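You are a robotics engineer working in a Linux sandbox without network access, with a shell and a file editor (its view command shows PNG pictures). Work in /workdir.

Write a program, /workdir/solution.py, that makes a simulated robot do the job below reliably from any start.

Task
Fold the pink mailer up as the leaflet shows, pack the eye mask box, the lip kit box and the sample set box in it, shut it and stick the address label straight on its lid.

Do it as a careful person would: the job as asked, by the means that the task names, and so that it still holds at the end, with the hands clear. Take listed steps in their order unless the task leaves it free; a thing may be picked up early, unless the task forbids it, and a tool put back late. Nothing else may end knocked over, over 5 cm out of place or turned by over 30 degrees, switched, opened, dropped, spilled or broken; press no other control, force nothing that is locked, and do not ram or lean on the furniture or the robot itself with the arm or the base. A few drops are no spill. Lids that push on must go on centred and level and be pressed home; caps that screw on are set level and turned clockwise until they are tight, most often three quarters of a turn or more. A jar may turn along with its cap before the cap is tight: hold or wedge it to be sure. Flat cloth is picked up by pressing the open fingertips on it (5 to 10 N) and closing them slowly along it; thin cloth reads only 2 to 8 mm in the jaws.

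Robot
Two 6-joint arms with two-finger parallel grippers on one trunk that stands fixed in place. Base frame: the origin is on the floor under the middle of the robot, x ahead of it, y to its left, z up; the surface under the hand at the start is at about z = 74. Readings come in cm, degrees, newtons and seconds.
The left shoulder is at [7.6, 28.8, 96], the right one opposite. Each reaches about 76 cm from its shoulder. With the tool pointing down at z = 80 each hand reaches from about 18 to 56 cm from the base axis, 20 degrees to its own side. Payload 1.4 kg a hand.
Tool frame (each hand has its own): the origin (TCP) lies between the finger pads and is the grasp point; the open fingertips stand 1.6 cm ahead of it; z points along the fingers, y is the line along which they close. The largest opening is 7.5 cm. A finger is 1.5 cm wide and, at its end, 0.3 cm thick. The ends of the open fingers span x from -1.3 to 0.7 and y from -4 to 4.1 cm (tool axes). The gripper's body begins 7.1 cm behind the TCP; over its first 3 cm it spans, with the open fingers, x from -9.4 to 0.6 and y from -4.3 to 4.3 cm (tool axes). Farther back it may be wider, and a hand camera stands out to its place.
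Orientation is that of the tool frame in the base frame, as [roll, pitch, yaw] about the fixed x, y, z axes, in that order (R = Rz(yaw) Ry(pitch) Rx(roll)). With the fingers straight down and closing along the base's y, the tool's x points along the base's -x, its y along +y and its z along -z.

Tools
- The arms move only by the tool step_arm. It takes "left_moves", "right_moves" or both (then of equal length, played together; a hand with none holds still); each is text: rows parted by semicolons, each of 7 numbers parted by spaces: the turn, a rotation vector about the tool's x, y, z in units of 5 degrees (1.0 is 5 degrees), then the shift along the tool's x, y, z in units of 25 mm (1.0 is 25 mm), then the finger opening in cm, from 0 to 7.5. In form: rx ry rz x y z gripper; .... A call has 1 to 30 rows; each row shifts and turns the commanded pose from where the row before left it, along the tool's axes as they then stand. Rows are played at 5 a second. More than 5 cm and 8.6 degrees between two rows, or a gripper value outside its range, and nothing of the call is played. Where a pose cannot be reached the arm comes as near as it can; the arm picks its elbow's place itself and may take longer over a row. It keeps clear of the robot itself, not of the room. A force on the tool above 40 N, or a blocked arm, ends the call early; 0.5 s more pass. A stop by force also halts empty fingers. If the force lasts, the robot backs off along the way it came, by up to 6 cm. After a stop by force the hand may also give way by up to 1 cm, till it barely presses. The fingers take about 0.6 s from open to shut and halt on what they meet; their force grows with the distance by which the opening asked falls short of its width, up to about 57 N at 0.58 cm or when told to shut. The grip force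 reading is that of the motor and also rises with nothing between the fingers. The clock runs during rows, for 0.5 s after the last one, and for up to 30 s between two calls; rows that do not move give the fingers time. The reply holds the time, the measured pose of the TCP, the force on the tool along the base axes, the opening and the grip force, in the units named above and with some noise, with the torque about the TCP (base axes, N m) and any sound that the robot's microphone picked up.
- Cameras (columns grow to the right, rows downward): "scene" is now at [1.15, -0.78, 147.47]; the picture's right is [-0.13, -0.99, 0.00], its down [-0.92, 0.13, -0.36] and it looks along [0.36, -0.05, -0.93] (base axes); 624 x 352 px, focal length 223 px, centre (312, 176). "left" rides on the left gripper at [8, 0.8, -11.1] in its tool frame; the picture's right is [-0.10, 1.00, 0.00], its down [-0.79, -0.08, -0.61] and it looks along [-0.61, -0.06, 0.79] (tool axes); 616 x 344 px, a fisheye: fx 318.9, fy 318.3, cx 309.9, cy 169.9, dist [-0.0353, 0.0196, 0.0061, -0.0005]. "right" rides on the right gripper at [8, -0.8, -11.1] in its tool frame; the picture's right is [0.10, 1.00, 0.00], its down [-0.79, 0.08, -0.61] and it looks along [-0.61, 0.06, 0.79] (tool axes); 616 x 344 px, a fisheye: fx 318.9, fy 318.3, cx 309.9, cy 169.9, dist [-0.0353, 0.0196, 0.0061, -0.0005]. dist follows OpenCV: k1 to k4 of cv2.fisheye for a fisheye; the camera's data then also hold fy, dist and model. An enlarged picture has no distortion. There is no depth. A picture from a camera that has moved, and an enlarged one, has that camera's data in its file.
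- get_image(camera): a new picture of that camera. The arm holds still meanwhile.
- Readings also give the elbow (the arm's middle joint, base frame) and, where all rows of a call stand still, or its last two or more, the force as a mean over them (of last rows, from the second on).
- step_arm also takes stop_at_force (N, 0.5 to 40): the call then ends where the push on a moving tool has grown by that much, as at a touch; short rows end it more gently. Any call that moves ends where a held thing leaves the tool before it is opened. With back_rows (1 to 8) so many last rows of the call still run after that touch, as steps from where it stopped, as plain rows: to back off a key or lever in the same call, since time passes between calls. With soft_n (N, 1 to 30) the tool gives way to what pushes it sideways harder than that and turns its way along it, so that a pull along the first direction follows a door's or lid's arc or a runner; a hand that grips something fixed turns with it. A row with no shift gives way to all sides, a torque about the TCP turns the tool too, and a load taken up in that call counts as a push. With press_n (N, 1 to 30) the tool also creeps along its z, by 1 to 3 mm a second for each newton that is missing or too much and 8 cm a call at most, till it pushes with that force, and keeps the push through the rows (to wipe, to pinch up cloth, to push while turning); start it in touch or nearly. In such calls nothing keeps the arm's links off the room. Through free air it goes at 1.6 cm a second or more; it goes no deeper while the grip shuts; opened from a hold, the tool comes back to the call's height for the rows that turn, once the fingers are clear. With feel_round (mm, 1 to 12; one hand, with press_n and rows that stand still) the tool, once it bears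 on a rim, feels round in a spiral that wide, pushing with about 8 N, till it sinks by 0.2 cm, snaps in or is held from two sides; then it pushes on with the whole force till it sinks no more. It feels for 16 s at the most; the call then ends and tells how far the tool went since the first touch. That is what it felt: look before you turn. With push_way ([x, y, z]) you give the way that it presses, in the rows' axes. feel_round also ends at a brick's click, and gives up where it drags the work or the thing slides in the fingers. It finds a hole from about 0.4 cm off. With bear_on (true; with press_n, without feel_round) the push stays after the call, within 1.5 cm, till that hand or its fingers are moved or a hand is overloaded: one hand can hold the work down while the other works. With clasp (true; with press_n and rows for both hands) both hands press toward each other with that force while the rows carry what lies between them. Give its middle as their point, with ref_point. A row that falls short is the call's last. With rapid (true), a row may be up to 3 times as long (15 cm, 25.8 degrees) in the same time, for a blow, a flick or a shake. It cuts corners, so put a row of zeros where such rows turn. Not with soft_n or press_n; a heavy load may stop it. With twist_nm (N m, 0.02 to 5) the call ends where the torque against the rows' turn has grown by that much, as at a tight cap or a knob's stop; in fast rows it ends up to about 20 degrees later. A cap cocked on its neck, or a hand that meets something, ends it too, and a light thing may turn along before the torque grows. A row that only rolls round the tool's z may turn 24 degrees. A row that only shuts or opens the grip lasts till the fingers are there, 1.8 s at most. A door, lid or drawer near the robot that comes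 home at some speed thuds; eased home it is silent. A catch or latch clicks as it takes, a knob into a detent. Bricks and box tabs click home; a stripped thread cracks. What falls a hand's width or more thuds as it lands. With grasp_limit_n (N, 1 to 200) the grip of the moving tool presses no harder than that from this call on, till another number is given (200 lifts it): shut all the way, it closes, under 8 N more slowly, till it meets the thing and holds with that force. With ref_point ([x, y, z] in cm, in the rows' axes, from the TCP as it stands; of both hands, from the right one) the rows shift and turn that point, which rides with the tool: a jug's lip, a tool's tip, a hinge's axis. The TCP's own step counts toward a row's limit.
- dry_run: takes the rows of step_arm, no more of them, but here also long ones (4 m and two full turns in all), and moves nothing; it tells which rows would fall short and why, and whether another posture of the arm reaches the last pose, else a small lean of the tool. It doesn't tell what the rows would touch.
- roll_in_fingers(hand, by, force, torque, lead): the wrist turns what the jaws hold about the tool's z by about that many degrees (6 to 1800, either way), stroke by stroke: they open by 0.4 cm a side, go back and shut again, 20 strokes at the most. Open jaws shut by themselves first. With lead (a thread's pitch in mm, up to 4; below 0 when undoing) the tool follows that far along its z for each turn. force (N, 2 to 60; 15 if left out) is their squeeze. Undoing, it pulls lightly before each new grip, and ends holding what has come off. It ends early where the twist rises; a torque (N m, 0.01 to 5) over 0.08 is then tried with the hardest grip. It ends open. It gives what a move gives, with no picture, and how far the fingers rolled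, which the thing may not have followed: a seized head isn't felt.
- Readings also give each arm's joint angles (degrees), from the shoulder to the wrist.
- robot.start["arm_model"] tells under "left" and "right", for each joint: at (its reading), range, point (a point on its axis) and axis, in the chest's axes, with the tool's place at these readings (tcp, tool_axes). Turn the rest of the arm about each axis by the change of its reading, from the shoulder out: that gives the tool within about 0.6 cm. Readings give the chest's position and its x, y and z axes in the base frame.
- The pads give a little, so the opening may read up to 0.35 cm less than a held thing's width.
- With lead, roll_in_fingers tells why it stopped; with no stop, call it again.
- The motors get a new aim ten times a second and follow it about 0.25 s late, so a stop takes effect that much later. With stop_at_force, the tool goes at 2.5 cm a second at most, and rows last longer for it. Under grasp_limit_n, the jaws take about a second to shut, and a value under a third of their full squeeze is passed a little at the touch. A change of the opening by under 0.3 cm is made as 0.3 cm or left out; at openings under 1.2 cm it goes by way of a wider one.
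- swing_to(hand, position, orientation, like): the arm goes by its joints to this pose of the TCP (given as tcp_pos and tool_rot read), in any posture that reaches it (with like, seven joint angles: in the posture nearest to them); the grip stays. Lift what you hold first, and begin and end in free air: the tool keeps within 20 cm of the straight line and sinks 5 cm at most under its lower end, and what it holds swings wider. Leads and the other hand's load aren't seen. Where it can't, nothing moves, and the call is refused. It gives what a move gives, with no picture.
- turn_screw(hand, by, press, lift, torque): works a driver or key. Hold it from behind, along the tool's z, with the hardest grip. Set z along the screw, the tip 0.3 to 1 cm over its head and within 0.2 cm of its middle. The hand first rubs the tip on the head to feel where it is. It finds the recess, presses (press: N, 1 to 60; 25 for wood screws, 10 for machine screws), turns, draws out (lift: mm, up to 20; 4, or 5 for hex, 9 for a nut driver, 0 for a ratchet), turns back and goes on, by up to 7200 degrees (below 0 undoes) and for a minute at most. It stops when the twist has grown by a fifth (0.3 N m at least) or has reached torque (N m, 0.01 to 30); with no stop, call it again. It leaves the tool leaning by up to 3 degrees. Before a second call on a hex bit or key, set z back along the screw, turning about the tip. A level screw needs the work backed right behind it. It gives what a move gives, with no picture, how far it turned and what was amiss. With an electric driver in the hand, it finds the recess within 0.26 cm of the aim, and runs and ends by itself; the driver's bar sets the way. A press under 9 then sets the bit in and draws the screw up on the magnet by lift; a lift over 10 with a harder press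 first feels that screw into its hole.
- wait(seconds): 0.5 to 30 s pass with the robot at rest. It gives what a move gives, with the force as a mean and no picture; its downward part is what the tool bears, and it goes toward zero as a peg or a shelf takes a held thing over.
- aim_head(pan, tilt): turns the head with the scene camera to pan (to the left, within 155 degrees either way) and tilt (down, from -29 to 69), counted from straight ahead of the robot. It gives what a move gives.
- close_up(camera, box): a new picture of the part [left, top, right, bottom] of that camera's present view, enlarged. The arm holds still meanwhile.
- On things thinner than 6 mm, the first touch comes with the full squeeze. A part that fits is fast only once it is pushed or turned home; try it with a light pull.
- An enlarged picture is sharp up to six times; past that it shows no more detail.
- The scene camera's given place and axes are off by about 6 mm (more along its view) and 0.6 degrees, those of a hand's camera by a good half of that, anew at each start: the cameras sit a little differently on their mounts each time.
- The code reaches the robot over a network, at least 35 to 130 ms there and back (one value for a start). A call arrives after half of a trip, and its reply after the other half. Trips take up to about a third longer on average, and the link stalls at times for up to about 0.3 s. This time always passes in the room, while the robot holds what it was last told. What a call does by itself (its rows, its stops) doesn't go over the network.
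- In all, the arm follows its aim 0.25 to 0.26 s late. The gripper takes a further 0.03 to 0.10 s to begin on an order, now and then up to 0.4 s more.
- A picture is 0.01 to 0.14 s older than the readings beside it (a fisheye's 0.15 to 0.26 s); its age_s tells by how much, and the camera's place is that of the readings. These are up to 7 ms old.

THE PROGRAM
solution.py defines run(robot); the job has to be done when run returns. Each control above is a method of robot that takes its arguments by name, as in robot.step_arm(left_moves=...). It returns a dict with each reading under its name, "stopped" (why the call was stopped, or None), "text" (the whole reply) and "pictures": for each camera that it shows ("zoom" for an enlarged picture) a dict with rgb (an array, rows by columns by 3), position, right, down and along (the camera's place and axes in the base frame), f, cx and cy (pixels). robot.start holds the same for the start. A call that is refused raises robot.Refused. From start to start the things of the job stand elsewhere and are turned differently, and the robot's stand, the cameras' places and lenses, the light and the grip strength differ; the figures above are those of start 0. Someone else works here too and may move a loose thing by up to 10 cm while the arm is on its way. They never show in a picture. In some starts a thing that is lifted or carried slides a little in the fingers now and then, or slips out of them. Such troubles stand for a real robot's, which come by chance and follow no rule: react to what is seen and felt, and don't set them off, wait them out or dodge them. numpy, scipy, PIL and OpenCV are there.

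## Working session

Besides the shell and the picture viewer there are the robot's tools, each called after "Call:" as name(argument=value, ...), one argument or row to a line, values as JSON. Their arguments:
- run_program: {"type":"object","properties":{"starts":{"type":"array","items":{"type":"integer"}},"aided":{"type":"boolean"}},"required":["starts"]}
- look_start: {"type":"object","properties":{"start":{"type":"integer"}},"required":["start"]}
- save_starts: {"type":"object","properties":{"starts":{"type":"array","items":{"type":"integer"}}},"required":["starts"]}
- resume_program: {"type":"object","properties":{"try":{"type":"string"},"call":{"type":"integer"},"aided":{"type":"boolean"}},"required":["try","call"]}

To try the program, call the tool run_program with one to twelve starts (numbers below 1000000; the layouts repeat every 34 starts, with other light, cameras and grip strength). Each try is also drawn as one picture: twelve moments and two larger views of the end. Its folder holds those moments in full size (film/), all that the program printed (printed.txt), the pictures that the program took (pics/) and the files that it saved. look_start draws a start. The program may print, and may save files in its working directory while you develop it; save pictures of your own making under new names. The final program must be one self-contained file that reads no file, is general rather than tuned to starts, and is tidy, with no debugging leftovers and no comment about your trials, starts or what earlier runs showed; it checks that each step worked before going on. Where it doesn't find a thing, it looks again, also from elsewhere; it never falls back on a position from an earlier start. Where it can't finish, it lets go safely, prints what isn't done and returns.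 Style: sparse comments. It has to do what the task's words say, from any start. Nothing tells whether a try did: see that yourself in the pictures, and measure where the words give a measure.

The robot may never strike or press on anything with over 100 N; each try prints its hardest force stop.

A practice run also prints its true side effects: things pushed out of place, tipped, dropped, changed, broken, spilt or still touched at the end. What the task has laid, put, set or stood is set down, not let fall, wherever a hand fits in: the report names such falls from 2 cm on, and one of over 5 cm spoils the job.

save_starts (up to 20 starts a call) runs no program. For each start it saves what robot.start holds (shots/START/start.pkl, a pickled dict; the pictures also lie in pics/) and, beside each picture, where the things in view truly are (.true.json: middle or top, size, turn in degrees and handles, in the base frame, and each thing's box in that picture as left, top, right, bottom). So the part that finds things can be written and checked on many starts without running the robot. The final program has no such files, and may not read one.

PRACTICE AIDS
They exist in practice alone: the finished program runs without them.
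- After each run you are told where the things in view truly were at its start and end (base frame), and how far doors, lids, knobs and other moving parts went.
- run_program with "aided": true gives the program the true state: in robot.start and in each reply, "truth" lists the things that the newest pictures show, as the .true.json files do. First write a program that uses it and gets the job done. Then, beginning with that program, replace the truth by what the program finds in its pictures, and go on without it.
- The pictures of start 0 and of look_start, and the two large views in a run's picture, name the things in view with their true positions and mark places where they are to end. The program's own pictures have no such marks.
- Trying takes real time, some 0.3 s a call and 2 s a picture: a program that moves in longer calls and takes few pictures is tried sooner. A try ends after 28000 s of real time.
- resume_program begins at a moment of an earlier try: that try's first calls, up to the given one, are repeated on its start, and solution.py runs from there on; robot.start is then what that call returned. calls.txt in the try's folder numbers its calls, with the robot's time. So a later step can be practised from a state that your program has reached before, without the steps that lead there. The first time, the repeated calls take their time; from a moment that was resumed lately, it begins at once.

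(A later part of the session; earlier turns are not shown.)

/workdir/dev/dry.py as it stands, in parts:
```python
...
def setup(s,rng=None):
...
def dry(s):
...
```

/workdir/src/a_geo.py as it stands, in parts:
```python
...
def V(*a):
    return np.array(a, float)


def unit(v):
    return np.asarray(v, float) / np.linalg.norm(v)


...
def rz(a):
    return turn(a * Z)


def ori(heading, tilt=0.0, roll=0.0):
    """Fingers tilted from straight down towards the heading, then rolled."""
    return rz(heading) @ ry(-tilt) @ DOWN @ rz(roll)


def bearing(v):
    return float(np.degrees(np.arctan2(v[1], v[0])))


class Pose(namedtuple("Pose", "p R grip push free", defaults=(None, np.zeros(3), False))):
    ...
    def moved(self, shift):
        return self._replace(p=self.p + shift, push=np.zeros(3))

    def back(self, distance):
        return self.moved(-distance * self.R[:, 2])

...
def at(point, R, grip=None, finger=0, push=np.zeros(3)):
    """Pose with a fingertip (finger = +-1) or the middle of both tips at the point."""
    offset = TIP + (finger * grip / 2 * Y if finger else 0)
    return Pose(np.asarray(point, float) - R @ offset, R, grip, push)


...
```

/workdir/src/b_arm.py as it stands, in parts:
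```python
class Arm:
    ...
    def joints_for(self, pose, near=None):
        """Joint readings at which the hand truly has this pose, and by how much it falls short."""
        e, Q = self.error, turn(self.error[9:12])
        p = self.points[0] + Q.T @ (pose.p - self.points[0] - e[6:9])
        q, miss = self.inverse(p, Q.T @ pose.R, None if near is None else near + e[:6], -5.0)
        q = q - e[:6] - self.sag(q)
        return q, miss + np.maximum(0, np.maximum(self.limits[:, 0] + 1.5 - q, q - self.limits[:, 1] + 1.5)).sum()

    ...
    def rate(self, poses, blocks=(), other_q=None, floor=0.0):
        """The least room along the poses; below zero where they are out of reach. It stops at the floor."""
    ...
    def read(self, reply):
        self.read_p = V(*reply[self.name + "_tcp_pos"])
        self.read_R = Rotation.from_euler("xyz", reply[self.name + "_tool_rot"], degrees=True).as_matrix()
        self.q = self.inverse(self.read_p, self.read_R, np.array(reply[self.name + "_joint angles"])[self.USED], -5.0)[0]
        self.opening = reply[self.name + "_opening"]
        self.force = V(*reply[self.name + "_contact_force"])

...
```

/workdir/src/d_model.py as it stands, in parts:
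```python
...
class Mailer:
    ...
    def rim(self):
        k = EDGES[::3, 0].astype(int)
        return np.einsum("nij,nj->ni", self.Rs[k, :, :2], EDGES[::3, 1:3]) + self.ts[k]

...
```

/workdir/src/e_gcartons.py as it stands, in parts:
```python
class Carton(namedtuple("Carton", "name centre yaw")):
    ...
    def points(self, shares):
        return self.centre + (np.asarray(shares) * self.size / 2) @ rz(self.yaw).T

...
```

```bash
cd /workdir && cat dev/dry.py dev/env.py dev/sv.py dev/sub.py dev/last.sh; cat dev/lib.py | head -80; echo ------073; sed -n '/^def run/,$p' runs/073_start4/solution.py; echo -----080; sed -n '/^def run/,$p' runs/080_start4/solution.py;  echo -----083; sed -n '/^def run/,$p' runs/083_start4/solution.py
```

```text
# offline kinematic dry run: python dev/dry.py [starts...]   (env V=1 verbose, FIRST/LAST steps)
import sys,os,io,contextlib,builtins
exec(open('/workdir/dev/sv.py').read()); exec(open('/workdir/dev/layouts.py').read())
OUT=[]; CUR=[""]; JOB=[None]; ROWS=[0]
def _c(self,name,**a):
    NCALL[0]+=1
    for arm in self.arms.values():
        arm.q=arm.aim.copy(); arm.read_p,arm.read_R=arm.forward(arm.q)[:2]
        arm.opening=arm.grip if arm.grip>0.05 else WIDTH[0]
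    ROWS[0]+=max([a.get(k,"").count(";")+1 for k in("left_moves","right_moves")])*0.2+0.6+a.get("seconds",0)
    self.clicks+=1; self.reply=dict(stopped=None,text="",time_s=0,right_gripper_force=0,left_gripper_force=0); return self.reply
Rig.call=_c; WIDTH=[0.66]
_move=Rig.move
def move(self,ways,speed=3.0,spin=6.5,**o):
    job=JOB[0]; cn={a:a.counts(w,speed,spin) for a,w in ways.items()}
    if o.get("together"): cn=dict.fromkeys(ways,np.max(list(cn.values()),0))
    pl={a:a.plan(ways[a],cn[a],self.obstacles()) if a in ways else [(a.aim,a.grip,0)] for a in (self.left,self.right)}
    st=[f for f in traceback.extract_stack() if '/src/' in f.filename and f.name not in('go','park')][-1]; where=f"{st.name}:{st.lineno}"
    l,r=pl[self.left],pl[self.right]
    g=min(self.left.gap(l[min(i,len(l)-1)][0],r[min(i,len(r)-1)][0]) for i in range(max(len(l),len(r))))
    if g<1: OUT.append(f"GAP {where} {g:.1f}")
    for a,w in ways.items():
        P=pl[a]; rm=[a.room(p[0]) for p in P]
        if min(rm)<0.6:
            q=P[int(np.argmin(rm))][0]; mg=np.minimum(q-a.limits[:,0],a.limits[:,1]-q)
            OUT.append(f"ROOM {where} {a.name[0]} {min(rm):.1f}"+(f" J{mg.argmin()+1}" if mg.min()/3<=min(rm)+.01 else ""))
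        miss=max([a.joints_for(p,P[min(int(np.sum(cn[a][:i+1]))-1,len(P)-1)][0])[1] for i,p in enumerate(w) if not p.free],default=0)
        if miss>0.3: OUT.append(f"MISS {where} {a.name[0]} {miss:.1f}")
        sets=[("wall",job.wall),("leaflet",job.leaflet),("feeder",job.label.blocks[:1] if job.label else [])]
        if "carton" not in where: sets.append(("cartons",[c.block for c in job.cartons.values()]))
        for n,b in sets:
            c=min(a.clearance(p[0],b,p[1]) for p in P)
            if c<0.7: OUT.append(f"HIT {where} {a.name[0]} {n} {c:.1f}")
        if w[0].free and job.m:
            n=len(a.travel(a.aim,a.grip,w[0] if w[0].grip is not None else w[0].opened(a.grip),self.obstacles())); c=min(a.clearance(p[0],job.m.blocks(),p[1]) for p in P[:n])
            if c<0.3: OUT.append(f"HIT {where} {a.name[0]} mailer {c:.1f}")
    return _move(self,ways,speed,spin,**o)
Rig.move=move
see=peek=tell=save=lambda *a,**k:None
Rig.hand_view=Rig.scene_view=lambda *a:None
def look(self,free=None,*a,**k):
    if "back" in (free or {}) and k.get("shift")==0.3: self.m=self.m.bent(back=88)
    c=distance(self.things(),self.m.rim()).min()
    if c<0.5 and CUR[0] not in("survey","clear_cartons"): OUT.append(f"BLANK {CUR[0]} {c:.1f}")
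    return 0.0
Job.look=look
def locate_carton(job,name):
    if getattr(job,"raked",None): job.cartons[name]=job.cartons[name]._replace(centre=job.cartons[name].centre+job.raked[0]); job.raked=None
_rake=rake_carton
def rake_carton(job,c): OUT.append(f"RAKE {c.name} {c.centre[:2]}"); _rake(job,c); job.raked=[-6.5*unit(np.r_[(c.centre-job.right.points[0])[:2],0])]
_mc=move_carton; GOAL=[None]
def move_carton(job,name,goal,*r):
    WIDTH[0]=goal.size[1]; GOAL[0]=goal
    try: return _mc(job,name,goal,*r)
    finally: WIDTH[0]=0.66
def find_carton(view,name,base=TABLE,near=None,reach=0): return (GOAL[0] if reach==5 else JOB[0].cartons[name]),1.0
def fit_label(view,start,*a,**k): return start,1.0
def setup(s,rng=None):
    L=LAY[s%34]; job=JOB[0]=fresh(s%34); m=L['pink mailer']; lb=L['address label']
    v=survey_job(s)[1][0] if s in S else View(job.rig.scene,job.rig); t=find_table(v); c=t.centre+t.half
    if s not in S and not (55<c[1]-m['centre'][1]<70 and 19<c[1]-lb['centre'][1]<31): c[1]=(m['centre'][1]+62+lb['centre'][1]+25)/2; t=t._replace(centre=c-t.half)
    lf=find_leaflet(v,t) if s in S else (Block(c+V(-15,-21.5,13.3),rz(-90)@rx(60),V(21,14.85,.3)),1)
    g=globals(); ft,fl=g['find_table'],g['find_leaflet']; g['find_table']=lambda v:t; g['find_leaflet']=lambda v,t:lf
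    map_room(job,None); g['find_table'],g['find_leaflet']=ft,fl
    job.label=Label(V(*lb['centre']),rz(lb['yaw'])); job.m=Mailer.lying(*m['centre'][:2],m['yaw'])
    job.cartons={n:Carton(n,V(*L[n]['centre']),L[n]['yaw']) for n in Carton.KINDS}
    return job
def survey(job):
    job.spread_arms()
    for a in (job.right,job.left):
        n=len(calibration_views(job,a))
        if n<3: OUT.append(f"VIEWS {a.name} {n}")
STEPS[0]=survey
def dry(s):
    job=setup(s); OUT.clear(); ROWS[0]=0; buf=io.StringIO(); t0=time.time(); last=os.environ.get("LAST")
    with contextlib.redirect_stdout(buf):
        for step in STEPS:
            CUR[0]=step.__name__
            try: step(job)
            except Exception as e: OUT.append(f"FAILED {CUR[0]} {e!r} "+" ".join(f"{f.name}:{f.lineno}" for f in traceback.extract_tb(e.__traceback__)[1:4])); break
            if CUR[0]==last: break
    notes=[l.strip() for l in buf.getvalue().split("\n") if os.environ.get("V") or l.strip().startswith(("places","scooped","plan","shove"))]
    print(f"== {s} sim {ROWS[0]:.0f}s cpu {time.time()-t0:.0f}s |"," | ".join(notes).replace("Ear(side=","(").replace("wall=","").replace("finger=","").replace(" 0.66",""))
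    if OUT: print("     "+"; ".join(dict.fromkeys(OUT)))
    return job
if __name__=="__main__":
    for s in ([int(a) for a in sys.argv[1:]] or range(34)): dry(s)
import glob
for f in sorted(glob.glob('/workdir/src/[a-y]_*.py')): exec(compile(open(f).read(),f,'exec'))
exec(open('/workdir/dev/dbg.py').read())
def fresh(s=21): return Job(Fake(pickle.load(open(f'/workdir/shots/{s}/start.pkl','rb'))))
exec(open('/workdir/dev/env.py').read())
S=[0,2,3,6,8,10,12,18,21,29,30,32]
def survey_job(s):
    d=pickle.load(open(f'/workdir/runs/084_start{s}/survey.pkl','rb')); job=fresh(s); rig=job.rig
    for a,q in zip(rig.arms.values(),d['q']): a.q=q
    rig.head_error=d['head']; rig.scene=d['pics'][0]; job.m=Mailer.lying(*d['m'][0][:2],d['m'][1])
    views=[View(p,rig) for p in d['pics']]
    for a,e in zip(rig.arms.values(),d['err']): a.error=e
    return job,views,d['truth']
def planim(view,z=74,xr=(0,100),yr=(-80,90),step=0.3):
    xs,ys=np.arange(*xr,step)[::-1],np.arange(*yr,step)[::-1]
    P=np.stack([*np.meshgrid(ys,xs)[::-1],np.full((len(xs),len(ys)),z)],-1)
    im=view.sample(view.pic['rgb'],view.px(P))[:,:,::-1].copy(); im[~view.sees(P)]=0
    return im,lambda p:(int((ys[0]-p[1])/step),int((xs[0]-p[0])/step))
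def sub(f,a,b,n=1):
    f='/workdir/src/'+[x for x in __import__('os').listdir('/workdir/src') if x.startswith(f)][0]
    s=open(f).read(); assert s.count(a)>=1,(f,a); open(f,'w').write(s.replace(a,b) if n==0 else s.replace(a,b,n))
def fn(f,name,text,kind="def "):
    """replace a top-level def"""
    import re,os
    f='/workdir/src/'+[x for x in os.listdir('/workdir/src') if x.startswith(f)][0]
    s=open(f).read(); a=re.search(r'^'+kind+name+r'\b',s,re.M).start(); m=re.search(r'\n\n\n',s[a:]); b=a+m.end() if m else len(s)
    open(f,'w').write(s[:a]+(text.strip('\n')+'\n\n\n' if text.strip() else '')+s[b:])
#!/bin/bash
# usage: last.sh cols scale from [to]  -> montage of newest run's pictures from index
cd /workdir; r=${RUN:-$(ls -d runs/* | tail -1)}; f=$(ls $r/pics/*.png | grep -v /000_ | sed -n "${3:-1},${4:-\$}p"); python dev/mont.py m1.png $1 $2 $f; echo $r $(echo $f | wc -w)
def scoop_way(E,d,r,R,f,top,g=3.0):
    """E: point of the edge on the table, d inward"""
    H=E+r*d+0.15*Z
    def arc(a,rr=r,force=2.5,grip=g):
        c,s=cs(a); out=-c*d+s*Z
        return at(H+rr*out,R,grip,f,-force*out)
    return H,arc
def scoop_tool(d,tilt,f,lean=0):
    c,s=cs(tilt); n=d*c+Z*s
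    return turn(n*lean)@tool(d*s-Z*c,-f*n)
def carried(pose,Q,centre,shift=np.zeros(3)):
    return pose._replace(p=centre+shift+Q@(pose.p-centre),R=Q@pose.R)
def refit(job,m,free,tag="",uvz=(0,3,4),half=34,shift=1.0,spin=3.0,lift=0,more=()):
    job.m=m; v=see(job,tag,uvz,half); fit=fit_mailer([v,*more],m,shift,spin,free,lift=lift); job.m=fit.mailer
    print("   FIT",fit.mailer.t,round(fit.mailer.yaw,1),"tilt",round(np.degrees(np.arccos(fit.mailer.R[2,2]))),{k:(round(fit.mailer[k]),float(round(fit.spread[k],1))) for k in free},round(fit.share,2),fit.count)
    cv2.imwrite(f"fit{NCALL[0]:03d}.png",draw(v,fit.mailer)); return fit.mailer
def ear_pose(m,ear,r,lean,grip,finger=0,h=3.0,sense=1):
    """fingers in the ear's plane, tips r from its crease"""
    k=1 if ear[-1]=="R" else -1; w=1 if ear[3]=="B" else -1
    i=NAMES.index(ear); R=m.Rs[i]; c,s=cs(lean)
    return at(m.on(ear,k*(8.98+r),w*(5.9+h)),tool(R@V(-k*c,-w*s,0),k*w*sense*R[:,2]),grip,finger)
def wall_pose(m,th,grip,u=-4.5,r=3.8,lean=30,off=0,finger=0):
    """fingers along the front wall, tips r from its crease; u<0: left hand"""
    mm=m.bent(front=th); R=mm.Rs[NAMES.index("front")]; c,s=cs(lean); k=-np.sign(u)
    return at(mm.on("front",u,-5.9-r,0.15+off),tool(R@V(k*s,c,0),k*R[:,2]),grip,finger)
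def pitched(m,a,**ang):
    """front end raised by a about the back crease"""
    Q=turn(-a*m.R[:,0]); c=m(0,5.9,0); return Mailer(Q@m.R,c+Q@(m.t-c),{**m.angles,**ang})
def between(a,b,t): return Mailer.lying(*(a.t+t*(b.t-a.t))[:2],a.yaw+t*wrap(b.yaw-a.yaw))
def side_tool(m,k,tilt,lean):
    """closing in the u-z plane, pointing inward by tilt and to the lid by lean; +y finger is the inner one for k=1"""
    c,s=cs(tilt); cl,sl=cs(lean)
    return tool(m.R@V(-k*s*cl,sl,-c*cl),m.R@V(-c,0,k*s))
def rolled(m,k,a,shift=np.zeros(3)):
    """floor tilted by a about the crease of side k"""
    Q=turn(k*a*m.R[:,1]); c=m(9.33*k,0,0); return Mailer(Q@m.R,c+shift+Q@(m.t-c),m.angles)
def roll_way(m,k=1,v=-0.5):
    """(u,z of the inner fingertip's pad edge, opening, tilt, lean)"""
    pts=[(19.5,1.2,0,52,10),(18.5,4.5,0,52,12),(16.5,8.0,0,50,15),(13.5,10.2,0,42,18),(10.2,11.0,2,28,22),(7.8,10.8,4,15,25),(5.8,9.6,6,5,25),(4.6,8.0,7,0,25),(4.3,6.4,7,0,25),
         (4.6,4.8,6.2,0,25),(5.5,3.4,4.6,0,25),(6.8,2.5,3.0,0,25),(7.9,2.2,1.8,0,25)]
    return [at(m(k*u,v,z),side_tool(m,k,t,l),g,k) for u,z,g,t,l in pts]
def fold_ears(job,arm,k,m):
    rig=job.rig; U=k*m.R[:,0]; s="R" if k>0 else "L"
    def back(a): return at(m.bent(**{"earB"+s:a}).on("earB"+s,k*(8.98+3.3),5.9+2.4,-0.35),side_tool(m,k,45,np.interp(a,(0,130),(0,45))),0)
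    S=back(-20)
    rig.go(arm,S.moved(6*U+6*Z).freely(),S._replace(p=S.p+4*U),S)
    rig.go(arm,*[back(a) for a in range(0,196,15)],speed=2); see(job,uvz=(4*k,0,3),half=20)
    rig.call("wait",seconds=1)
    rig.go(arm,*[back(a) for a in range(150,59,-15)],back(60).moved(4*U+6*Z))
    def front(a): c,s=cs(a); return at(m(k*(9+3.6*c+0.4*s),-5.9+3.6*s-0.6*c,4.6),side_tool(m,k,35,16),0)
    S=front(-30)
    rig.go(arm,S.moved(8*Z).freely(),S);  see(job,uvz=(4*k,0,3),half=20)
    rig.go(arm,*[front(a) for a in range(-15,181,15)],speed=2); tell(job,arm); see(job,uvz=(4*k,0,3),half=20)
    rig.call("wait",seconds=1)
    rig.go(arm,*[front(a) for a in range(165,59,-15)],front(60).moved(8*U+8*Z))
def carry(job,arm,x,y,yaw,lift=1.5,push=5):
    m=job.m; A=arm.pose.opened(0); m1=Mailer.lying(x,y,yaw,m.angles); A1=carried(A,m1.R@m.R.T,m.t,m1.t-m.t); job.m=m1
    job.rig.go(arm,A.moved(lift*Z),A1.moved(lift*Z),A1.pushing(-push*Z),speed=2); return m1
def roll_side(job,k):
    rig=job.rig; m=job.m; arm,holder=(job.right,job.left)[::k]; U=k*m.R[:,0]
    def P(u,z,g,t,l): return at(m(k*u,-0.3,z),side_tool(m,k,t,l),g,k)
    A1=holder.goal; S=P(19.5,1.8,0,52,10)
    rig.move({holder:[A1.moved(4*Z)],arm:[S.moved(4.3*U+8*Z).freely()]},speed=1.5)
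    rig.go(arm,S.moved(4.3*U+1.5*Z),S)
    rig.move({holder:[A1],arm:[P(18.5,4.5,0,52,12)]},speed=1.0,together=True); see(job)
    way=[P(*p) for p in ((16.5,8.0,0,52,14),(13.5,10.2,1,52,16),(10.2,11.0,4,52,18),(7.8,10.4,6.5,54,20),(6.5,8.8,7,56,20),(6.5,7.2,6.6,58,20))]
    rig.go(arm,*way,P(6.9,6.0,6,60,20).pushing(-5*Z),speed=1.5); tell(job,arm,"press",k); peek(job,arm)
    for p in ((5.6,5.2,6,40,22),(5.0,3.8,5.6,20,24),(5.6,2.4,4.4,5,25),(6.6,1.7,3.2,0,25),(7.9,1.6,1.6,0,25)):
        rig.go(arm,P(*p),speed=1.0,spin=5); tell(job,arm,p,k); peek(job,arm)
    def Q(g,t): return at(m(k*8.95,-0.3,1.5),side_tool(m,k,t,25),g)
    for i in range(2):
        rig.go(arm,*[Q(0,0)]*3,Q(0,-11).pushing(-8*Z),spin=3,grasp_limit_n=200); tell(job,arm,"tilt"); peek(job,arm)
        rig.go(arm,Q(1.5,-11),Q(2.2,-11),Q(2.2,0)); peek(job,arm,"open")
def lid_pose(m,k,s,depth,lean,grip,off=0.0):
    """fingers in the lid's plane, from its side k, leaning to its crease"""
    R=m.Rs[NAMES.index("lid")]; c,sn=cs(lean)
    return at(m.on("lid",k*(8.18-depth),12.19+s,0.15+off),tool(R@V(-k*c,-sn,0),k*R[:,2]),grip)
def hold_lid(job,k):
    arm=job.right if k>0 else job.left; m=job.m; P=lid_pose(m,k,5.5,2.6,12,5,-0.3)
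    job.rig.go(arm,P.back(11).freely(),P,lid_pose(m,k,5.5,2.6,12,2.5))
------073
def run(robot):
    job=restore(robot,"/workdir/runs/069_start4/packed.pkl"); NCALL[0]=248; rig=job.rig; m=job.m
    L,Rt=job.left,job.right
    hold_lid(job,1); fold_wing(job,-1); fold_wing(job,1); see(job,"both",(0,3,8),22)
    rig.call("wait",seconds=1)
    rig.go(L,*[L.goal.opened(4)]*2,L.goal.opened(4).back(9),L.goal.opened(7.5).back(9).moved(6*Z),grasp_limit_n=200); see(job,"L off",(0,3,8),22)
    job.m=m=m.bent(wingL=95,wingR=172); save(job,"wings")
    phi=50
    rig.go(Rt,*[wing_pinch(m.bent(lid=a),1,0) for a in (10,20,30,40,phi)],speed=1.5,spin=5); see(job,"lowered",(0,3,8),22)
    job.m=m=m.bent(lid=phi); V0,_=vee(m,phi,112)
    def tip(a,g=7.5): return at(m.bent(tuck=a).on("tuck",-3,23.64+3.6,-0.15),V0.R,g,-1)
    rig.go(L,tip(-30).back(5).freely(),tip(-30)); peek(job,L)
    job.m=m.bent(tuck=112)
    rig.go(L,*[tip(a) for a in range(-15,46,15)],speed=1.2); tell(job,L,"45",-1); peek(job,L)
    rig.go(L,*[tip(a) for a in range(60,106,15)],V0,V0,speed=1.2); peek(job,L); see(job,"vee",(0,0,8),22)
    save(job,"vee"); tell(job,L,"vee",-1)
    if abs(L.force[2])>9: return
    rig.go(Rt,*[Rt.goal.opened(2.2)]*2,Rt.goal.opened(2.2).back(9),grasp_limit_n=200); see(job,"R off",(0,0,8),22)
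    for a in (56,62,68):
        rig.go(L,vee(m,a,112)[0],speed=0.7); tell(job,L,a,1); peek(job,L,a)
    rig.go(L,*[vee(m,70,112,7.5)[0]]*2,speed=0.7); see(job,"open",(0,0,8),22)
    def top(a): return at(m.bent(lid=a).on("lid",-3,23.64-3.6,0),V0.R,7.5,1)
    rig.go(L,top(76),top(82),top(90),top(90).pushing(-10*Z),speed=0.7); tell(job,L,"press",1); see(job,"pressed",(0,0,6),22)
    rig.go(L,top(90).moved(7*Z)); job.park(L); see(job,"end",(0,0,6),22)
    job.m=m.bent(lid=90,tuck=90); save(job,"shut")
-----080
def run(robot):
    job=restore(robot,"/workdir/runs/073_start4/wings.pkl"); NCALL[0]=264; rig=job.rig; m=job.m
    L,Rt=job.left,job.right
    m0=m; m=Mailer.lying(42,5,-78,m.angles)
    def hold(m,a): return lid_pose(m.bent(lid=a),1,5.0,2.6,12,0,0.35)
    mid=between(m0,m,0.5).bent(**m.angles)
    rig.go(Rt,hold(m0,0).moved(0.8*Z),hold(mid,0).moved(0.8*Z),hold(m,0).moved(0.8*Z),hold(m,0),*[hold(m,a) for a in (10,20,30,40,52)],speed=1.5,spin=5)
    m=refit(job,m.bent(lid=48,back=91),dict(lid=5,tuck=2),uvz=(0,0,8),half=22); U=m.R[:,0]; W=m.R[:,1]
    phi=m["lid"]+2; m=m.bent(lid=phi); V0,_=vee(m,phi,118,r=4.0); H=Rt.goal
    def tip(a,f=2.4,g=7.5):
        mm=m.bent(tuck=a); n=mm.Rs[NAMES.index("tuck")][:,2]
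        return at(mm.on("tuck",-3,23.64+np.interp(a,(50,114),(4.8,4.0)),-0.1),turn(U*np.interp(a,(0,90),(-25,0)))@V0.R,g,-1,f*n)
    rig.go(L,tip(-30,0).back(5).freely(),tip(-30,0))
    job.m=m.bent(tuck=112)
    rig.go(L,tip(-10,0),*[tip(a) for a in range(0,46,15)],speed=1.0); tell(job,L,"45",-1); peek(job,L)
    rig.move({L:[*[tip(a) for a in range(60,106,15)],tip(114,2.4,V0.grip+0.6)],Rt:[H.pushing(-1.0*W-2*Z)]},speed=1.0); tell(job,L,"114",-1); peek(job,L)
    rig.go(L,V0.pushing(1.5*W),speed=1.0); peek(job,L); m2=refit(job,m.bent(tuck=112),dict(lid=5,tuck=6),uvz=(0,0,8),half=22)
    save(job,"vee"); tell(job,L,"vee",-1); job.m=m
    if truth(rig.reply).get("tuck",0)<80: return
    for a in (56,61,66):
        Q=turn(U*(a-phi)); c=m(0,5.9,6.44)
        rig.move({L:[vee(m,a,118,r=4)[0].pushing(1.5*W)],Rt:[carried(H,Q,c).pushing(-1.0*W-2*Z)]},speed=0.7,together=True); tell(job,L,a,1); tell(job,Rt); peek(job,L,a)
    see(job,"in",(0,0,8),22); save(job,"in")
    rig.grip(Rt,1.8); rig.go(Rt,Rt.goal.back(9)); see(job,"R off",(0,0,8),22)
    P=vee(m,68,114,7.5,r=4)[0]
    rig.go(L,P,P,speed=0.7); peek(job,L,"open")
    def top(a): return at(m.bent(lid=a).on("lid",-3,23.64-4,0),V0.R,7.5,1)
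    rig.go(L,top(76),top(82),top(88),top(88).pushing(-8*Z),speed=0.7); tell(job,L,"press",1); see(job,"pressed",(0,0,6),22)
    rig.go(L,top(90).moved(7*Z)); job.park(L); see(job,"end",(0,0,6),22)
    job.m=m.bent(lid=90,tuck=90); save(job,"shut")
-----083
def run(robot):
    job=restore(robot,"/workdir/runs/080_start4/shut.pkl"); NCALL[0]=291; rig=job.rig
    L,Rt=job.left,job.right
    job.park(Rt)
    m=refit(job,Mailer.lying(43.8,3.9,-86,{**job.m.angles,"lid":91}),{},uvz=(0,0,4),half=22); U=m.R[:,0]; W=m.R[:,1]
    label=Label(V(38.5,32,81.5),rz(-111)); A=(42,-1); beta=40
    for back in (7,3):
        P=label_pose(label.raised(beta,-2.2),*A,4).back(back).moved((back-3)*Z)
        rig.go(L,P.freely(),P); v=rig.hand_view(L)
        if v: label,share=fit_label(v,label,rise=0.5); print(label.centre,bearing(label.R[:,0]),share)
    held=label.raised(beta,-2.2)
    P=label_pose(held,*A,4); rig.go(L,P.back(1.5).moved(-0.7*Z),P.moved(-0.7*Z),P,speed=1); rig.hand_view(L)
    print(rig.grip(L,0,20)); rig.scene_view(label.centre,14); print(ltruth(job))
    G=L.pose.opened(0); P=P.opened(0)
    rig.go(L,*[P.moved(label(0,0.15*up,up)-label.centre) for up in (2,5,9)],speed=1)
    def hand(l):
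        Q=l.R@held.R.T; return carried(G,Q,held.centre,l.centre-held.centre)
    goal=Label(m(1.5,0.1,6.55),m.R); hover=goal.raised(38,4.75); hover=hover._replace(centre=hover.centre+2*Z)
    rig.go(L,hand(hover).moved(4*Z),hand(hover),speed=2)
    for i in range(2):
        v=see(job,"hover",(0,0,7),16); now=L.pose; Q=now.R@G.R.T; exp=Label(now.p+Q@(held.centre-G.p),Q@held.R).raised(4,-3.5)
        if v:
            seen,share=fit_label(v,exp); dlabel(v,seen,f"lab{i}.png"); print("in hand",(seen.centre-exp.centre)@exp.R,rotvec(exp.R.T@seen.R),share,ltruth(job))
            held,G=seen.raised(-4,-3.5),now.opened(0)
        rig.go(L,hand(hover),speed=1)
    save(job,"hover")
    def lay(a,b):
        chord=goal.raised(a,4.75); tip=chord(0,-3.55+0.004*abs(b-a))
        R=goal.R@rx(-b); return hand(Label(tip+R@V(0,3.55,0),R))
    for a,b in ((42,38),(32,38),(22,38),(13,36),(7,35)):
        rig.go(L,lay(a,b),speed=0.7); see(job,a,(0,0,7),16); print(ltruth(job),L.force)
    def dab(y): return at(goal(0.8,y),ori(bearing(W)+65,25),0)
    rig.go(Rt,dab(1).moved(6*Z+3*U).freely(),dab(1).moved(1*Z),dab(1).pushing(-7*Z),speed=1.5); tell(job,Rt); see(job,"held",(0,0,7),16); save(job,"laid")
    rig.grip(L,1.2); see(job,"open",(0,0,7),16); print(ltruth(job),L.force)
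    rig.go(L,L.goal.moved(-2.5*W),speed=0.6); see(job,"back",(0,0,7),16); print(ltruth(job),L.force)
    rig.go(L,L.goal.back(6)); job.park(L); see(job,"gone",(0,0,7),16); print(ltruth(job),L.force)
    way=[dab(1).moved(1.2*Z)]
    for y in (2.1,3.2,4.2,0,-1.1,-2.2,-3.2,-4.2): way+=[dab(y).moved(1.2*Z),dab(y).pushing(-7*Z),dab(y).pushing(-7*Z),dab(y).moved(1.2*Z)]
    rig.go(Rt,*way,way[-1].moved(6*Z)); job.park(Rt); v=see(job,"end",(0,0,7),16); print(ltruth(job)); save(job,"done")
    if v: seen,share=fit_label(v,goal); print("final",m.local(seen.centre),rotvec(m.R.T@seen.R),share)
```

```bash
cd /workdir && sed -n '80,200p' dev/lib.py; echo ----; grep -n -A16 "^def wing_pinch\|^def hold_lid\|^def fold_wing" runs/073_start4/solution.py | head -70; cat dev/layouts.py
```

```text
    job.rig.go(arm,P.back(11).freely(),P,lid_pose(m,k,5.5,2.6,12,2.5))
    job.rig.grip(arm,0); tell(job,arm,"hold lid")
def wing_pinch(m,k,grip): return lid_pose(m,k,5.0,2.5,14,grip,0.35)
def fold_wing(job,k):
    rig=job.rig; arm,other=(job.right,job.left)[::k]; m=job.m; wing="wingR" if k>0 else "wingL"
    P=wing_pinch(m,k,1.8)
    def tip(a,f=1.8,g=7.5):
        mm=m.bent(**{wing:a}); r,s,lean=(np.interp(a,(60,130),x) for x in ((4.5,3.3),(6.5,5.2),(30,14)))
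        return at(mm.on(wing,k*(8.18+r),12.19+s,-0.2),lid_pose(m,k,0,0,lean,0).R,g,k,f*mm.Rs[NAMES.index(wing)][:,2])
    if arm.grip==0: rig.grip(arm,4); rig.go(arm,arm.goal.back(10))
    H=other.pose.opened(0)
    rig.move({other:[H.pushing(-8*Z-1.0*m.R[:,1])],arm:[tip(-25,0).back(4).freely(),tip(-25,0)]})
    rig.go(arm,tip(-15,0),*[tip(a) for a in range(0,91,15)],speed=1.2); tell(job,arm,"90",k); peek(job,arm)
    rig.move({other:[H],arm:[tip(110),tip(130),tip(140,1,5),tip(150,0,2.6),P]},speed=1.5); peek(job,arm)
    rig.grip(arm,0,30); tell(job,arm,"wing"); peek(job,arm,"pinched")
    if arm.opening<0.35: raise Failed("wing")
def vee(m,phi,theta,grip=None,r=3.6,u=-3.0,lean=20):
    """the left hand across the tuck's crease"""
    mm=m.bent(lid=phi,tuck=theta); a,b=mm.on("lid",u,23.64-r,0),mm.on("tuck",u,23.64+r,0)
    y=unit(b-a); z=np.cross(m.R[:,0],y); c,s=cs(lean)
    R=tool(c*z+s*m.R[:,0],-y)
    return at(a,R,np.linalg.norm(b-a) if grip is None else grip,1),b

def fold_tuck(job):
    rig=job.rig; arm=job.left; m=job.m; U=m.R[:,0]; lid=m.Rs[NAMES.index("lid")]; c,s=cs(20)
    R=tool(lid@V(s,-c,0),-lid[:,2])
    def tip(a,f=2.8,g=7.5,r=4.7):
        mm=m.bent(tuck=a); n=mm.Rs[NAMES.index("tuck")][:,2]
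        return at(mm.on("tuck",-2,23.64+r,-0.15),turn(U*np.interp(a,(-30,0,90,150),(5-m["lid"],-6-m["lid"],15-m["lid"],0)))@R,g,-1,f*n)
    rig.go(arm,tip(-30,0).back(3).freely(),tip(-30,0))
    rig.go(arm,tip(-10,0),*[tip(a) for a in range(0,91,15)],speed=1.2); tell(job,arm,"90",-1); peek(job,arm)
    P=at(m.on("lid",-2,23.64-4.2,0.5),R,1.8)
    rig.go(arm,*[tip(a) for a in range(105,151,15)],tip(160,1,2.4),P,speed=1.2); peek(job,arm)
    rig.grip(arm,0,30); tell(job,arm,"tuck"); peek(job,arm,"pinched"); rig.call("wait",seconds=3)
    if arm.opening<0.45: raise Failed("tuck")
    rig.grip(arm,3); rig.go(arm,arm.goal.back(7),arm.goal.back(7).moved(6*Z-8*U)); peek(job,arm,"released")
def label_pose(label,lean,sense,grip,depth=1.2):
    c,s=cs(lean)
    return at(label(0,depth-4.75),tool(label.R@V(s,c,0),sense*label.R[:,2]),grip)
def dlabel(v,l,name):
    im=np.ascontiguousarray(v.pic["rgb"][:,:,::-1]).copy()
    cv2.polylines(im,[np.round(v.px(np.array([l(a*3.5,b*4.75) for a,b in ((1,1),(1,-1),(-1,-1),(-1,1))]))*8).astype(np.int32)],True,(0,255,0),1,cv2.LINE_AA,3); cv2.imwrite(name,im)
def ltruth(job): return [(t["centre"],t["yaw"],t["tilt"],t["size"],t["foot_top_z"]) for t in things(job.rig.reply) if t["name"]=="address label"]
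----
1172:def hold_lid(job,k):
1173-    arm=job.right if k>0 else job.left; m=job.m; P=lid_pose(m,k,7,2.6,30,5,-0.3)
1174-    job.rig.go(arm,P.back(11).freely(),P,lid_pose(m,k,7,2.6,30,2.5))
1175-    job.rig.grip(arm,0); tell(job,arm,"hold lid")
1176:def wing_pinch(m,k,grip): return lid_pose(m,k,5.0,2.6,12,grip,0.35) if k>0 else lid_pose(m,k,6.8,3.6,30,grip,0.35)
1177:def fold_wing(job,k):
1178-    rig=job.rig; arm=job.right if k>0 else job.left; m=job.m; wing="wingR" if k>0 else "wingL"
1179-    P=wing_pinch(m,k,1.8); s=(m.local(P.p+P.R@TIP))[2]-6.45+0.5
1180-    def tip(a,g,r=3.6): return at(m.bent(**{wing:a}).on(wing,k*(8.18+r),12.19+s,-0.3),P.R,g,k)
1181-    if arm.grip==0: rig.grip(arm,4); rig.go(arm,arm.goal.back(10))
1182-    rig.go(arm,tip(-40,7.5).back(6).freely(),tip(-40,7.5))
1183-    rig.go(arm,*[tip(a,7.5) for a in range(-20,141,20)],tip(155,7.5,4.0),tip(160,2.4,3.8),P,speed=1.5)
1184-    rig.grip(arm,0,30); tell(job,arm,"wing"); peek(job,arm,"pinched")
1185-def vee(m,phi,theta,grip=None,r=3.6,u=-3.0,lean=20):
1186-    """the left hand across the tuck's crease"""
1187-    mm=m.bent(lid=phi,tuck=theta); a,b=mm.on("lid",u,23.64-r,0),mm.on("tuck",u,23.64+r,0)
1188-    y=unit(b-a); z=np.cross(m.R[:,0],y); c,s=cs(lean)
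1189-    R=tool(c*z+s*m.R[:,0],-y)
1190-    return at(a,R,np.linalg.norm(b-a) if grip is None else grip,1),b
1191-def run(robot):
1192-    job=restore(robot,"/workdir/runs/069_start4/packed.pkl"); NCALL[0]=248; rig=job.rig; m=job.m
1193-    L,Rt=job.left,job.right
import json,glob
LAY={}
for s in range(34):
    f=glob.glob(f'/workdir/shots/{s}/pics/*scene*.true.json') or glob.glob(f'/workdir/shots/{s}/*scene*.true.json')
    t=json.load(open(f[0])); t=t.get('things',t) if isinstance(t,dict) else t
    LAY[s]={x['name']:x for x in t}
```

```bash
cd /workdir && cat > dev/t.py <<'E'
exec(open('/workdir/dev/dry.py').read().split('if __name__')[0])
job=setup(28); c=job.cartons["eye mask box"]; arm=job.right; print(c, job.table)
start=c.points((0,0,-1))+0.35*Z
for heading in c.yaw+V(0,180):
  for along in (0,2,-2):
    for lean in (-20,-8,5,15,25,35,42):
        p=at(start+along*rz(heading)[:,0],ori(heading,lean),7.4); b=p.back(4.5).moved(1.5*Z)
        q,miss=arm.joints_for(p); q2,m2=arm.joints_for(b)
        print(round(heading),along,lean,round(arm.rate([p]),1),round(arm.rate([b]),1),q.round(),q2.round())
print(arm.limits)
job=setup(2); c=job.cartons["sample set box"]; arm=job.right
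out = unit(np.r_[(c.centre - arm.points[0])[:2], 0])
behind = c.points((0, 0, -1)) + (((c.rim() - c.centre) @ out).max() + 2.3) * out + 0.4 * Z
for short in range(12):
    pose = at(behind - short * out, ori(bearing(out), 42), 3.5); print(short,pose.p,arm.joints_for(pose),arm.rate([pose.moved(3.5 * Z), pose], job.wall))
E
python dev/t.py; LAST=pack python dev/dry.py 2
```

```text
Carton(name='eye mask box', centre=array([ 25.1, -34.1,  74.8]), yaw=165.0) Block(centre=array([42. ,  4.5, 73. ]), R=array([[1., 0., 0.],
       [0., 1., 0.],
       [0., 0., 1.]]), half=array([27.5, 59.5,  1. ]))
165 0 -20 -30.2 -27.0 [  -6.   13.  180.  -37.   91. -123.] [  -1.  -52.  178.   34.   95. -123.]
165 0 -8 -23.7 -23.5 [  -6.   -1.  174.   -0.   91. -123.] [  -5.  -29.  167.   34.   92. -123.]
165 0 5 -24.3 -24.4 [  -8.    4.  160.   20.   90. -123.] [  -8.  -11.  153.   43.   90. -123.]
165 0 15 -24.8 -24.9 [  -9.   11.  150.   33.   89. -123.] [  -9.    1.  142.   52.   89. -123.]
165 0 25 -25.2 -25.3 [ -10.   20.  139.   46.   88. -123.] [ -10.   13.  131.   61.   88. -123.]
165 0 35 -25.5 -25.6 [ -10.   29.  129.   57.   87. -123.] [ -11.   24.  119.   71.   88. -123.]
165 0 42 -25.7 -25.8 [ -11.   35.  121.   65.   87. -123.] [ -11.   32.  111.   78.   87. -123.]
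165 2 -20 -31.4 -26.3 [  -8.    8.  180.  -36.   89. -123.] [   3.  -67.  179.   49.   96. -123.]
165 2 -8 -27.2 -22.9 [  -4.   -6.  178.    1.   92. -123.] [  -4.  -37.  169.   40.   92. -123.]
165 2 5 -24.0 -24.1 [  -7.    0.  164.   20.   89. -123.] [  -7.  -17.  157.   45.   90. -123.]
165 2 15 -24.6 -24.7 [  -8.    8.  154.   32.   88. -123.] [  -9.   -3.  146.   52.   89. -123.]
165 2 25 -25.0 -25.2 [  -9.   17.  144.   44.   88. -123.] [ -10.    9.  136.   60.   88. -123.]
165 2 35 -25.4 -25.5 [ -10.   26.  134.   55.   87. -123.] [ -10.   21.  125.   69.   87. -123.]
165 2 42 -25.6 -25.7 [ -10.   33.  127.   62.   87. -123.] [ -11.   29.  117.   76.   87. -123.]
165 -2 -20 -29.9 -26.0 [  -5.   14.  180.  -34.   93. -123.] [  -3.  -38.  177.   22.   94. -123.]
165 -2 -8 -24.0 -23.9 [  -7.    3.  169.   -0.   91. -123.] [  -7.  -22.  164.   30.   91. -123.]
165 -2 5 -24.6 -24.6 [  -9.    8.  156.   21.   90. -123.] [  -9.   -6.  149.   42.   90. -123.]
165 -2 15 -25.0 -25.0 [  -9.   15.  145.   35.   89. -123.] [ -10.    5.  138.   52.   89. -123.]
165 -2 25 -25.3 -25.4 [ -10.   23.  134.   48.   88. -123.] [ -10.   16.  126.   63.   88. -123.]
165 -2 35 -25.6 -25.7 [ -11.   32.  124.   60.   88. -123.] [ -11.   27.  114.   73.   88. -123.]
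165 -2 42 -25.8 -25.9 [ -11.   38.  116.   68.   87. -123.] [ -11.   35.  105.   81.   88. -123.]
345 0 -20 3.6 9.3 [-13.  36. 121.  42.  89.   2.] [-13.  29. 115.  56.  89.   2.]
345 0 -8 1.4 6.6 [-13.  25. 134.  29.  90.   2.] [-13.  15. 129.  44.  90.   2.]
345 0 5 -1.9 4.2 [-12.  14. 148.  13.  90.   3.] [-12.   0. 143.  31.  90.   3.]
345 0 15 -3.7 2.2 [-12.   7. 158.   0.  91.   3.] [-12. -12. 154.  23.  91.   3.]
345 0 25 -5.6 -0.2 [-11.   1. 168. -15.  92.   3.] [-11. -26. 165.  16.  92.   4.]
345 0 35 -5.3 -1.8 [-11.   2. 179. -36.  93.   4.] [ -9. -43. 175.  13.  93.   5.]
345 0 42 -11.8 -7.8 [-10.  14. 180. -62.  94.   4.] [ -8. -63. 179.  20.  95.   6.]
345 2 -20 3.6 9.4 [-13.  39. 116.  45.  89.   2.] [-13.  32. 109.  58.  89.   2.]
345 2 -8 3.2 7.6 [-13.  28. 129.  31.  90.   2.] [-13.  19. 124.  45.  90.   2.]
345 2 5 -0.0 4.3 [-13.  17. 143.  15.  90.   2.] [-13.   4. 139.  32.  90.   2.]
345 2 15 -2.0 2.2 [-12.  10. 153.   1.  91.   3.] [-12.  -7. 150.  22.  91.   3.]
345 2 25 -3.7 -0.2 [-12.   5. 164. -14.  91.   3.] [-11. -19. 162.  12.  91.   3.]
345 2 35 -0.9 -3.0 [-11.   5. 174. -35.  92.   3.] [-10. -32. 173.   4.  93.   4.]
345 2 42 -7.6 -6.7 [-11.  15. 180. -58.  93.   3.] [ -9. -44. 179.   1.  94.   4.]
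345 -2 -20 3.0 8.3 [-13.  34. 127.  40.  89.   2.] [-13.  26. 120.  54.  89.   2.]
345 -2 -8 0.1 6.1 [-13.  22. 139.  27.  90.   2.] [-13.  12. 134.  43.  90.   2.]
345 -2 5 -1.9 4.2 [-12.  11. 152.  12.  90.   3.] [-12.  -4. 147.  32.  90.   3.]
345 -2 15 -3.7 2.2 [-12.   3. 162.  -0.  91.   3.] [-11. -18. 158.  25.  91.   3.]
345 -2 25 -5.9 -0.2 [-11.  -3. 173. -14.  92.   4.] [-10. -34. 168.  21.  92.   4.]
345 -2 35 -9.3 -3.4 [-10.  -4. 180. -34.  93.   4.] [ -8. -57. 177.  25.  94.   6.]
345 -2 42 -16.0 -35.9 [ -8.   5. 180. -57.  94.   5.] [148. -74. 179.  93. 114. 123.]
[[-148.  173.]
 [ -88.  118.]
 [   2.  175.]
 [ -88.   88.]
 [   2.  178.]
 [-118.  118.]]
0 [ 72.   -16.19  75.54] (array([11.82, 80.47, 31.18, 23.59, 90.  , -0.  ]), np.float64(0.930658848386749)) -1.03189335495907
1 [ 71.02 -16.4   75.54] (array([11.82, 88.38, 14.35, 33.68, 90.  , -0.  ]), np.float64(0.004960810003562298)) 3.185960438681414
2 [ 70.04 -16.6   75.54] (array([11.82, 78.05, 35.53, 22.87, 90.  , -0.  ]), np.float64(0.0005609344636195759)) 4.052036362226389
3 [ 69.06 -16.81  75.54] (array([11.82, 73.47, 44.98, 18.05, 90.  , -0.  ]), np.float64(0.0010166840216720128)) 4.012586485797939
4 [ 68.08 -17.01  75.54] (array([11.82, 69.95, 52.24, 14.34, 90.  , -0.  ]), np.float64(0.00012441673652763356)) 3.9726033238025025
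5 [ 67.1  -17.22  75.54] (array([11.82, 66.95, 58.43, 11.17, 90.  , -0.  ]), np.float64(0.0030589036998853155)) 3.934909247835776
6 [ 66.13 -17.42  75.54] (array([11.82, 64.33, 63.87,  8.4 , 90.  , -0.  ]), np.float64(0.000405837290678659)) 3.8980290289206607
7 [ 65.15 -17.62  75.54] (array([11.82, 61.93, 68.84,  5.86, 90.  , -0.  ]), np.float64(9.054377923534821e-05)) 3.862039413347091
8 [ 64.17 -17.83  75.54] (array([11.82, 59.73, 73.43,  3.52, 90.  , -0.  ]), np.float64(3.2654224183931214e-05)) 3.8269724303195147
9 [ 63.19 -18.03  75.54] (array([11.82, 57.66, 77.74,  1.31, 90.  , -0.  ]), np.float64(0.003577523068800038)) 3.7928494056907027
10 [ 62.21 -18.24  75.54] (array([11.82, 55.72, 81.78, -0.76, 90.  , -0.  ]), np.float64(0.0012159445027777318)) 3.7596769584694414
11 [ 61.23 -18.44  75.54] (array([11.82, 53.87, 85.64, -2.74, 90.  , -0.  ]), np.float64(0.0007940259980721227)) 3.7274677512367163
== 2 sim 63s cpu 4s | places [0. 0.] -4
     RAKE sample set box [ 66.7 -17.3]; FAILED clear_cartons Failed('the right hand cannot reach [ 62. -18.  76.]') clear_cartons:104 move_carton:54 move_carton:50
```

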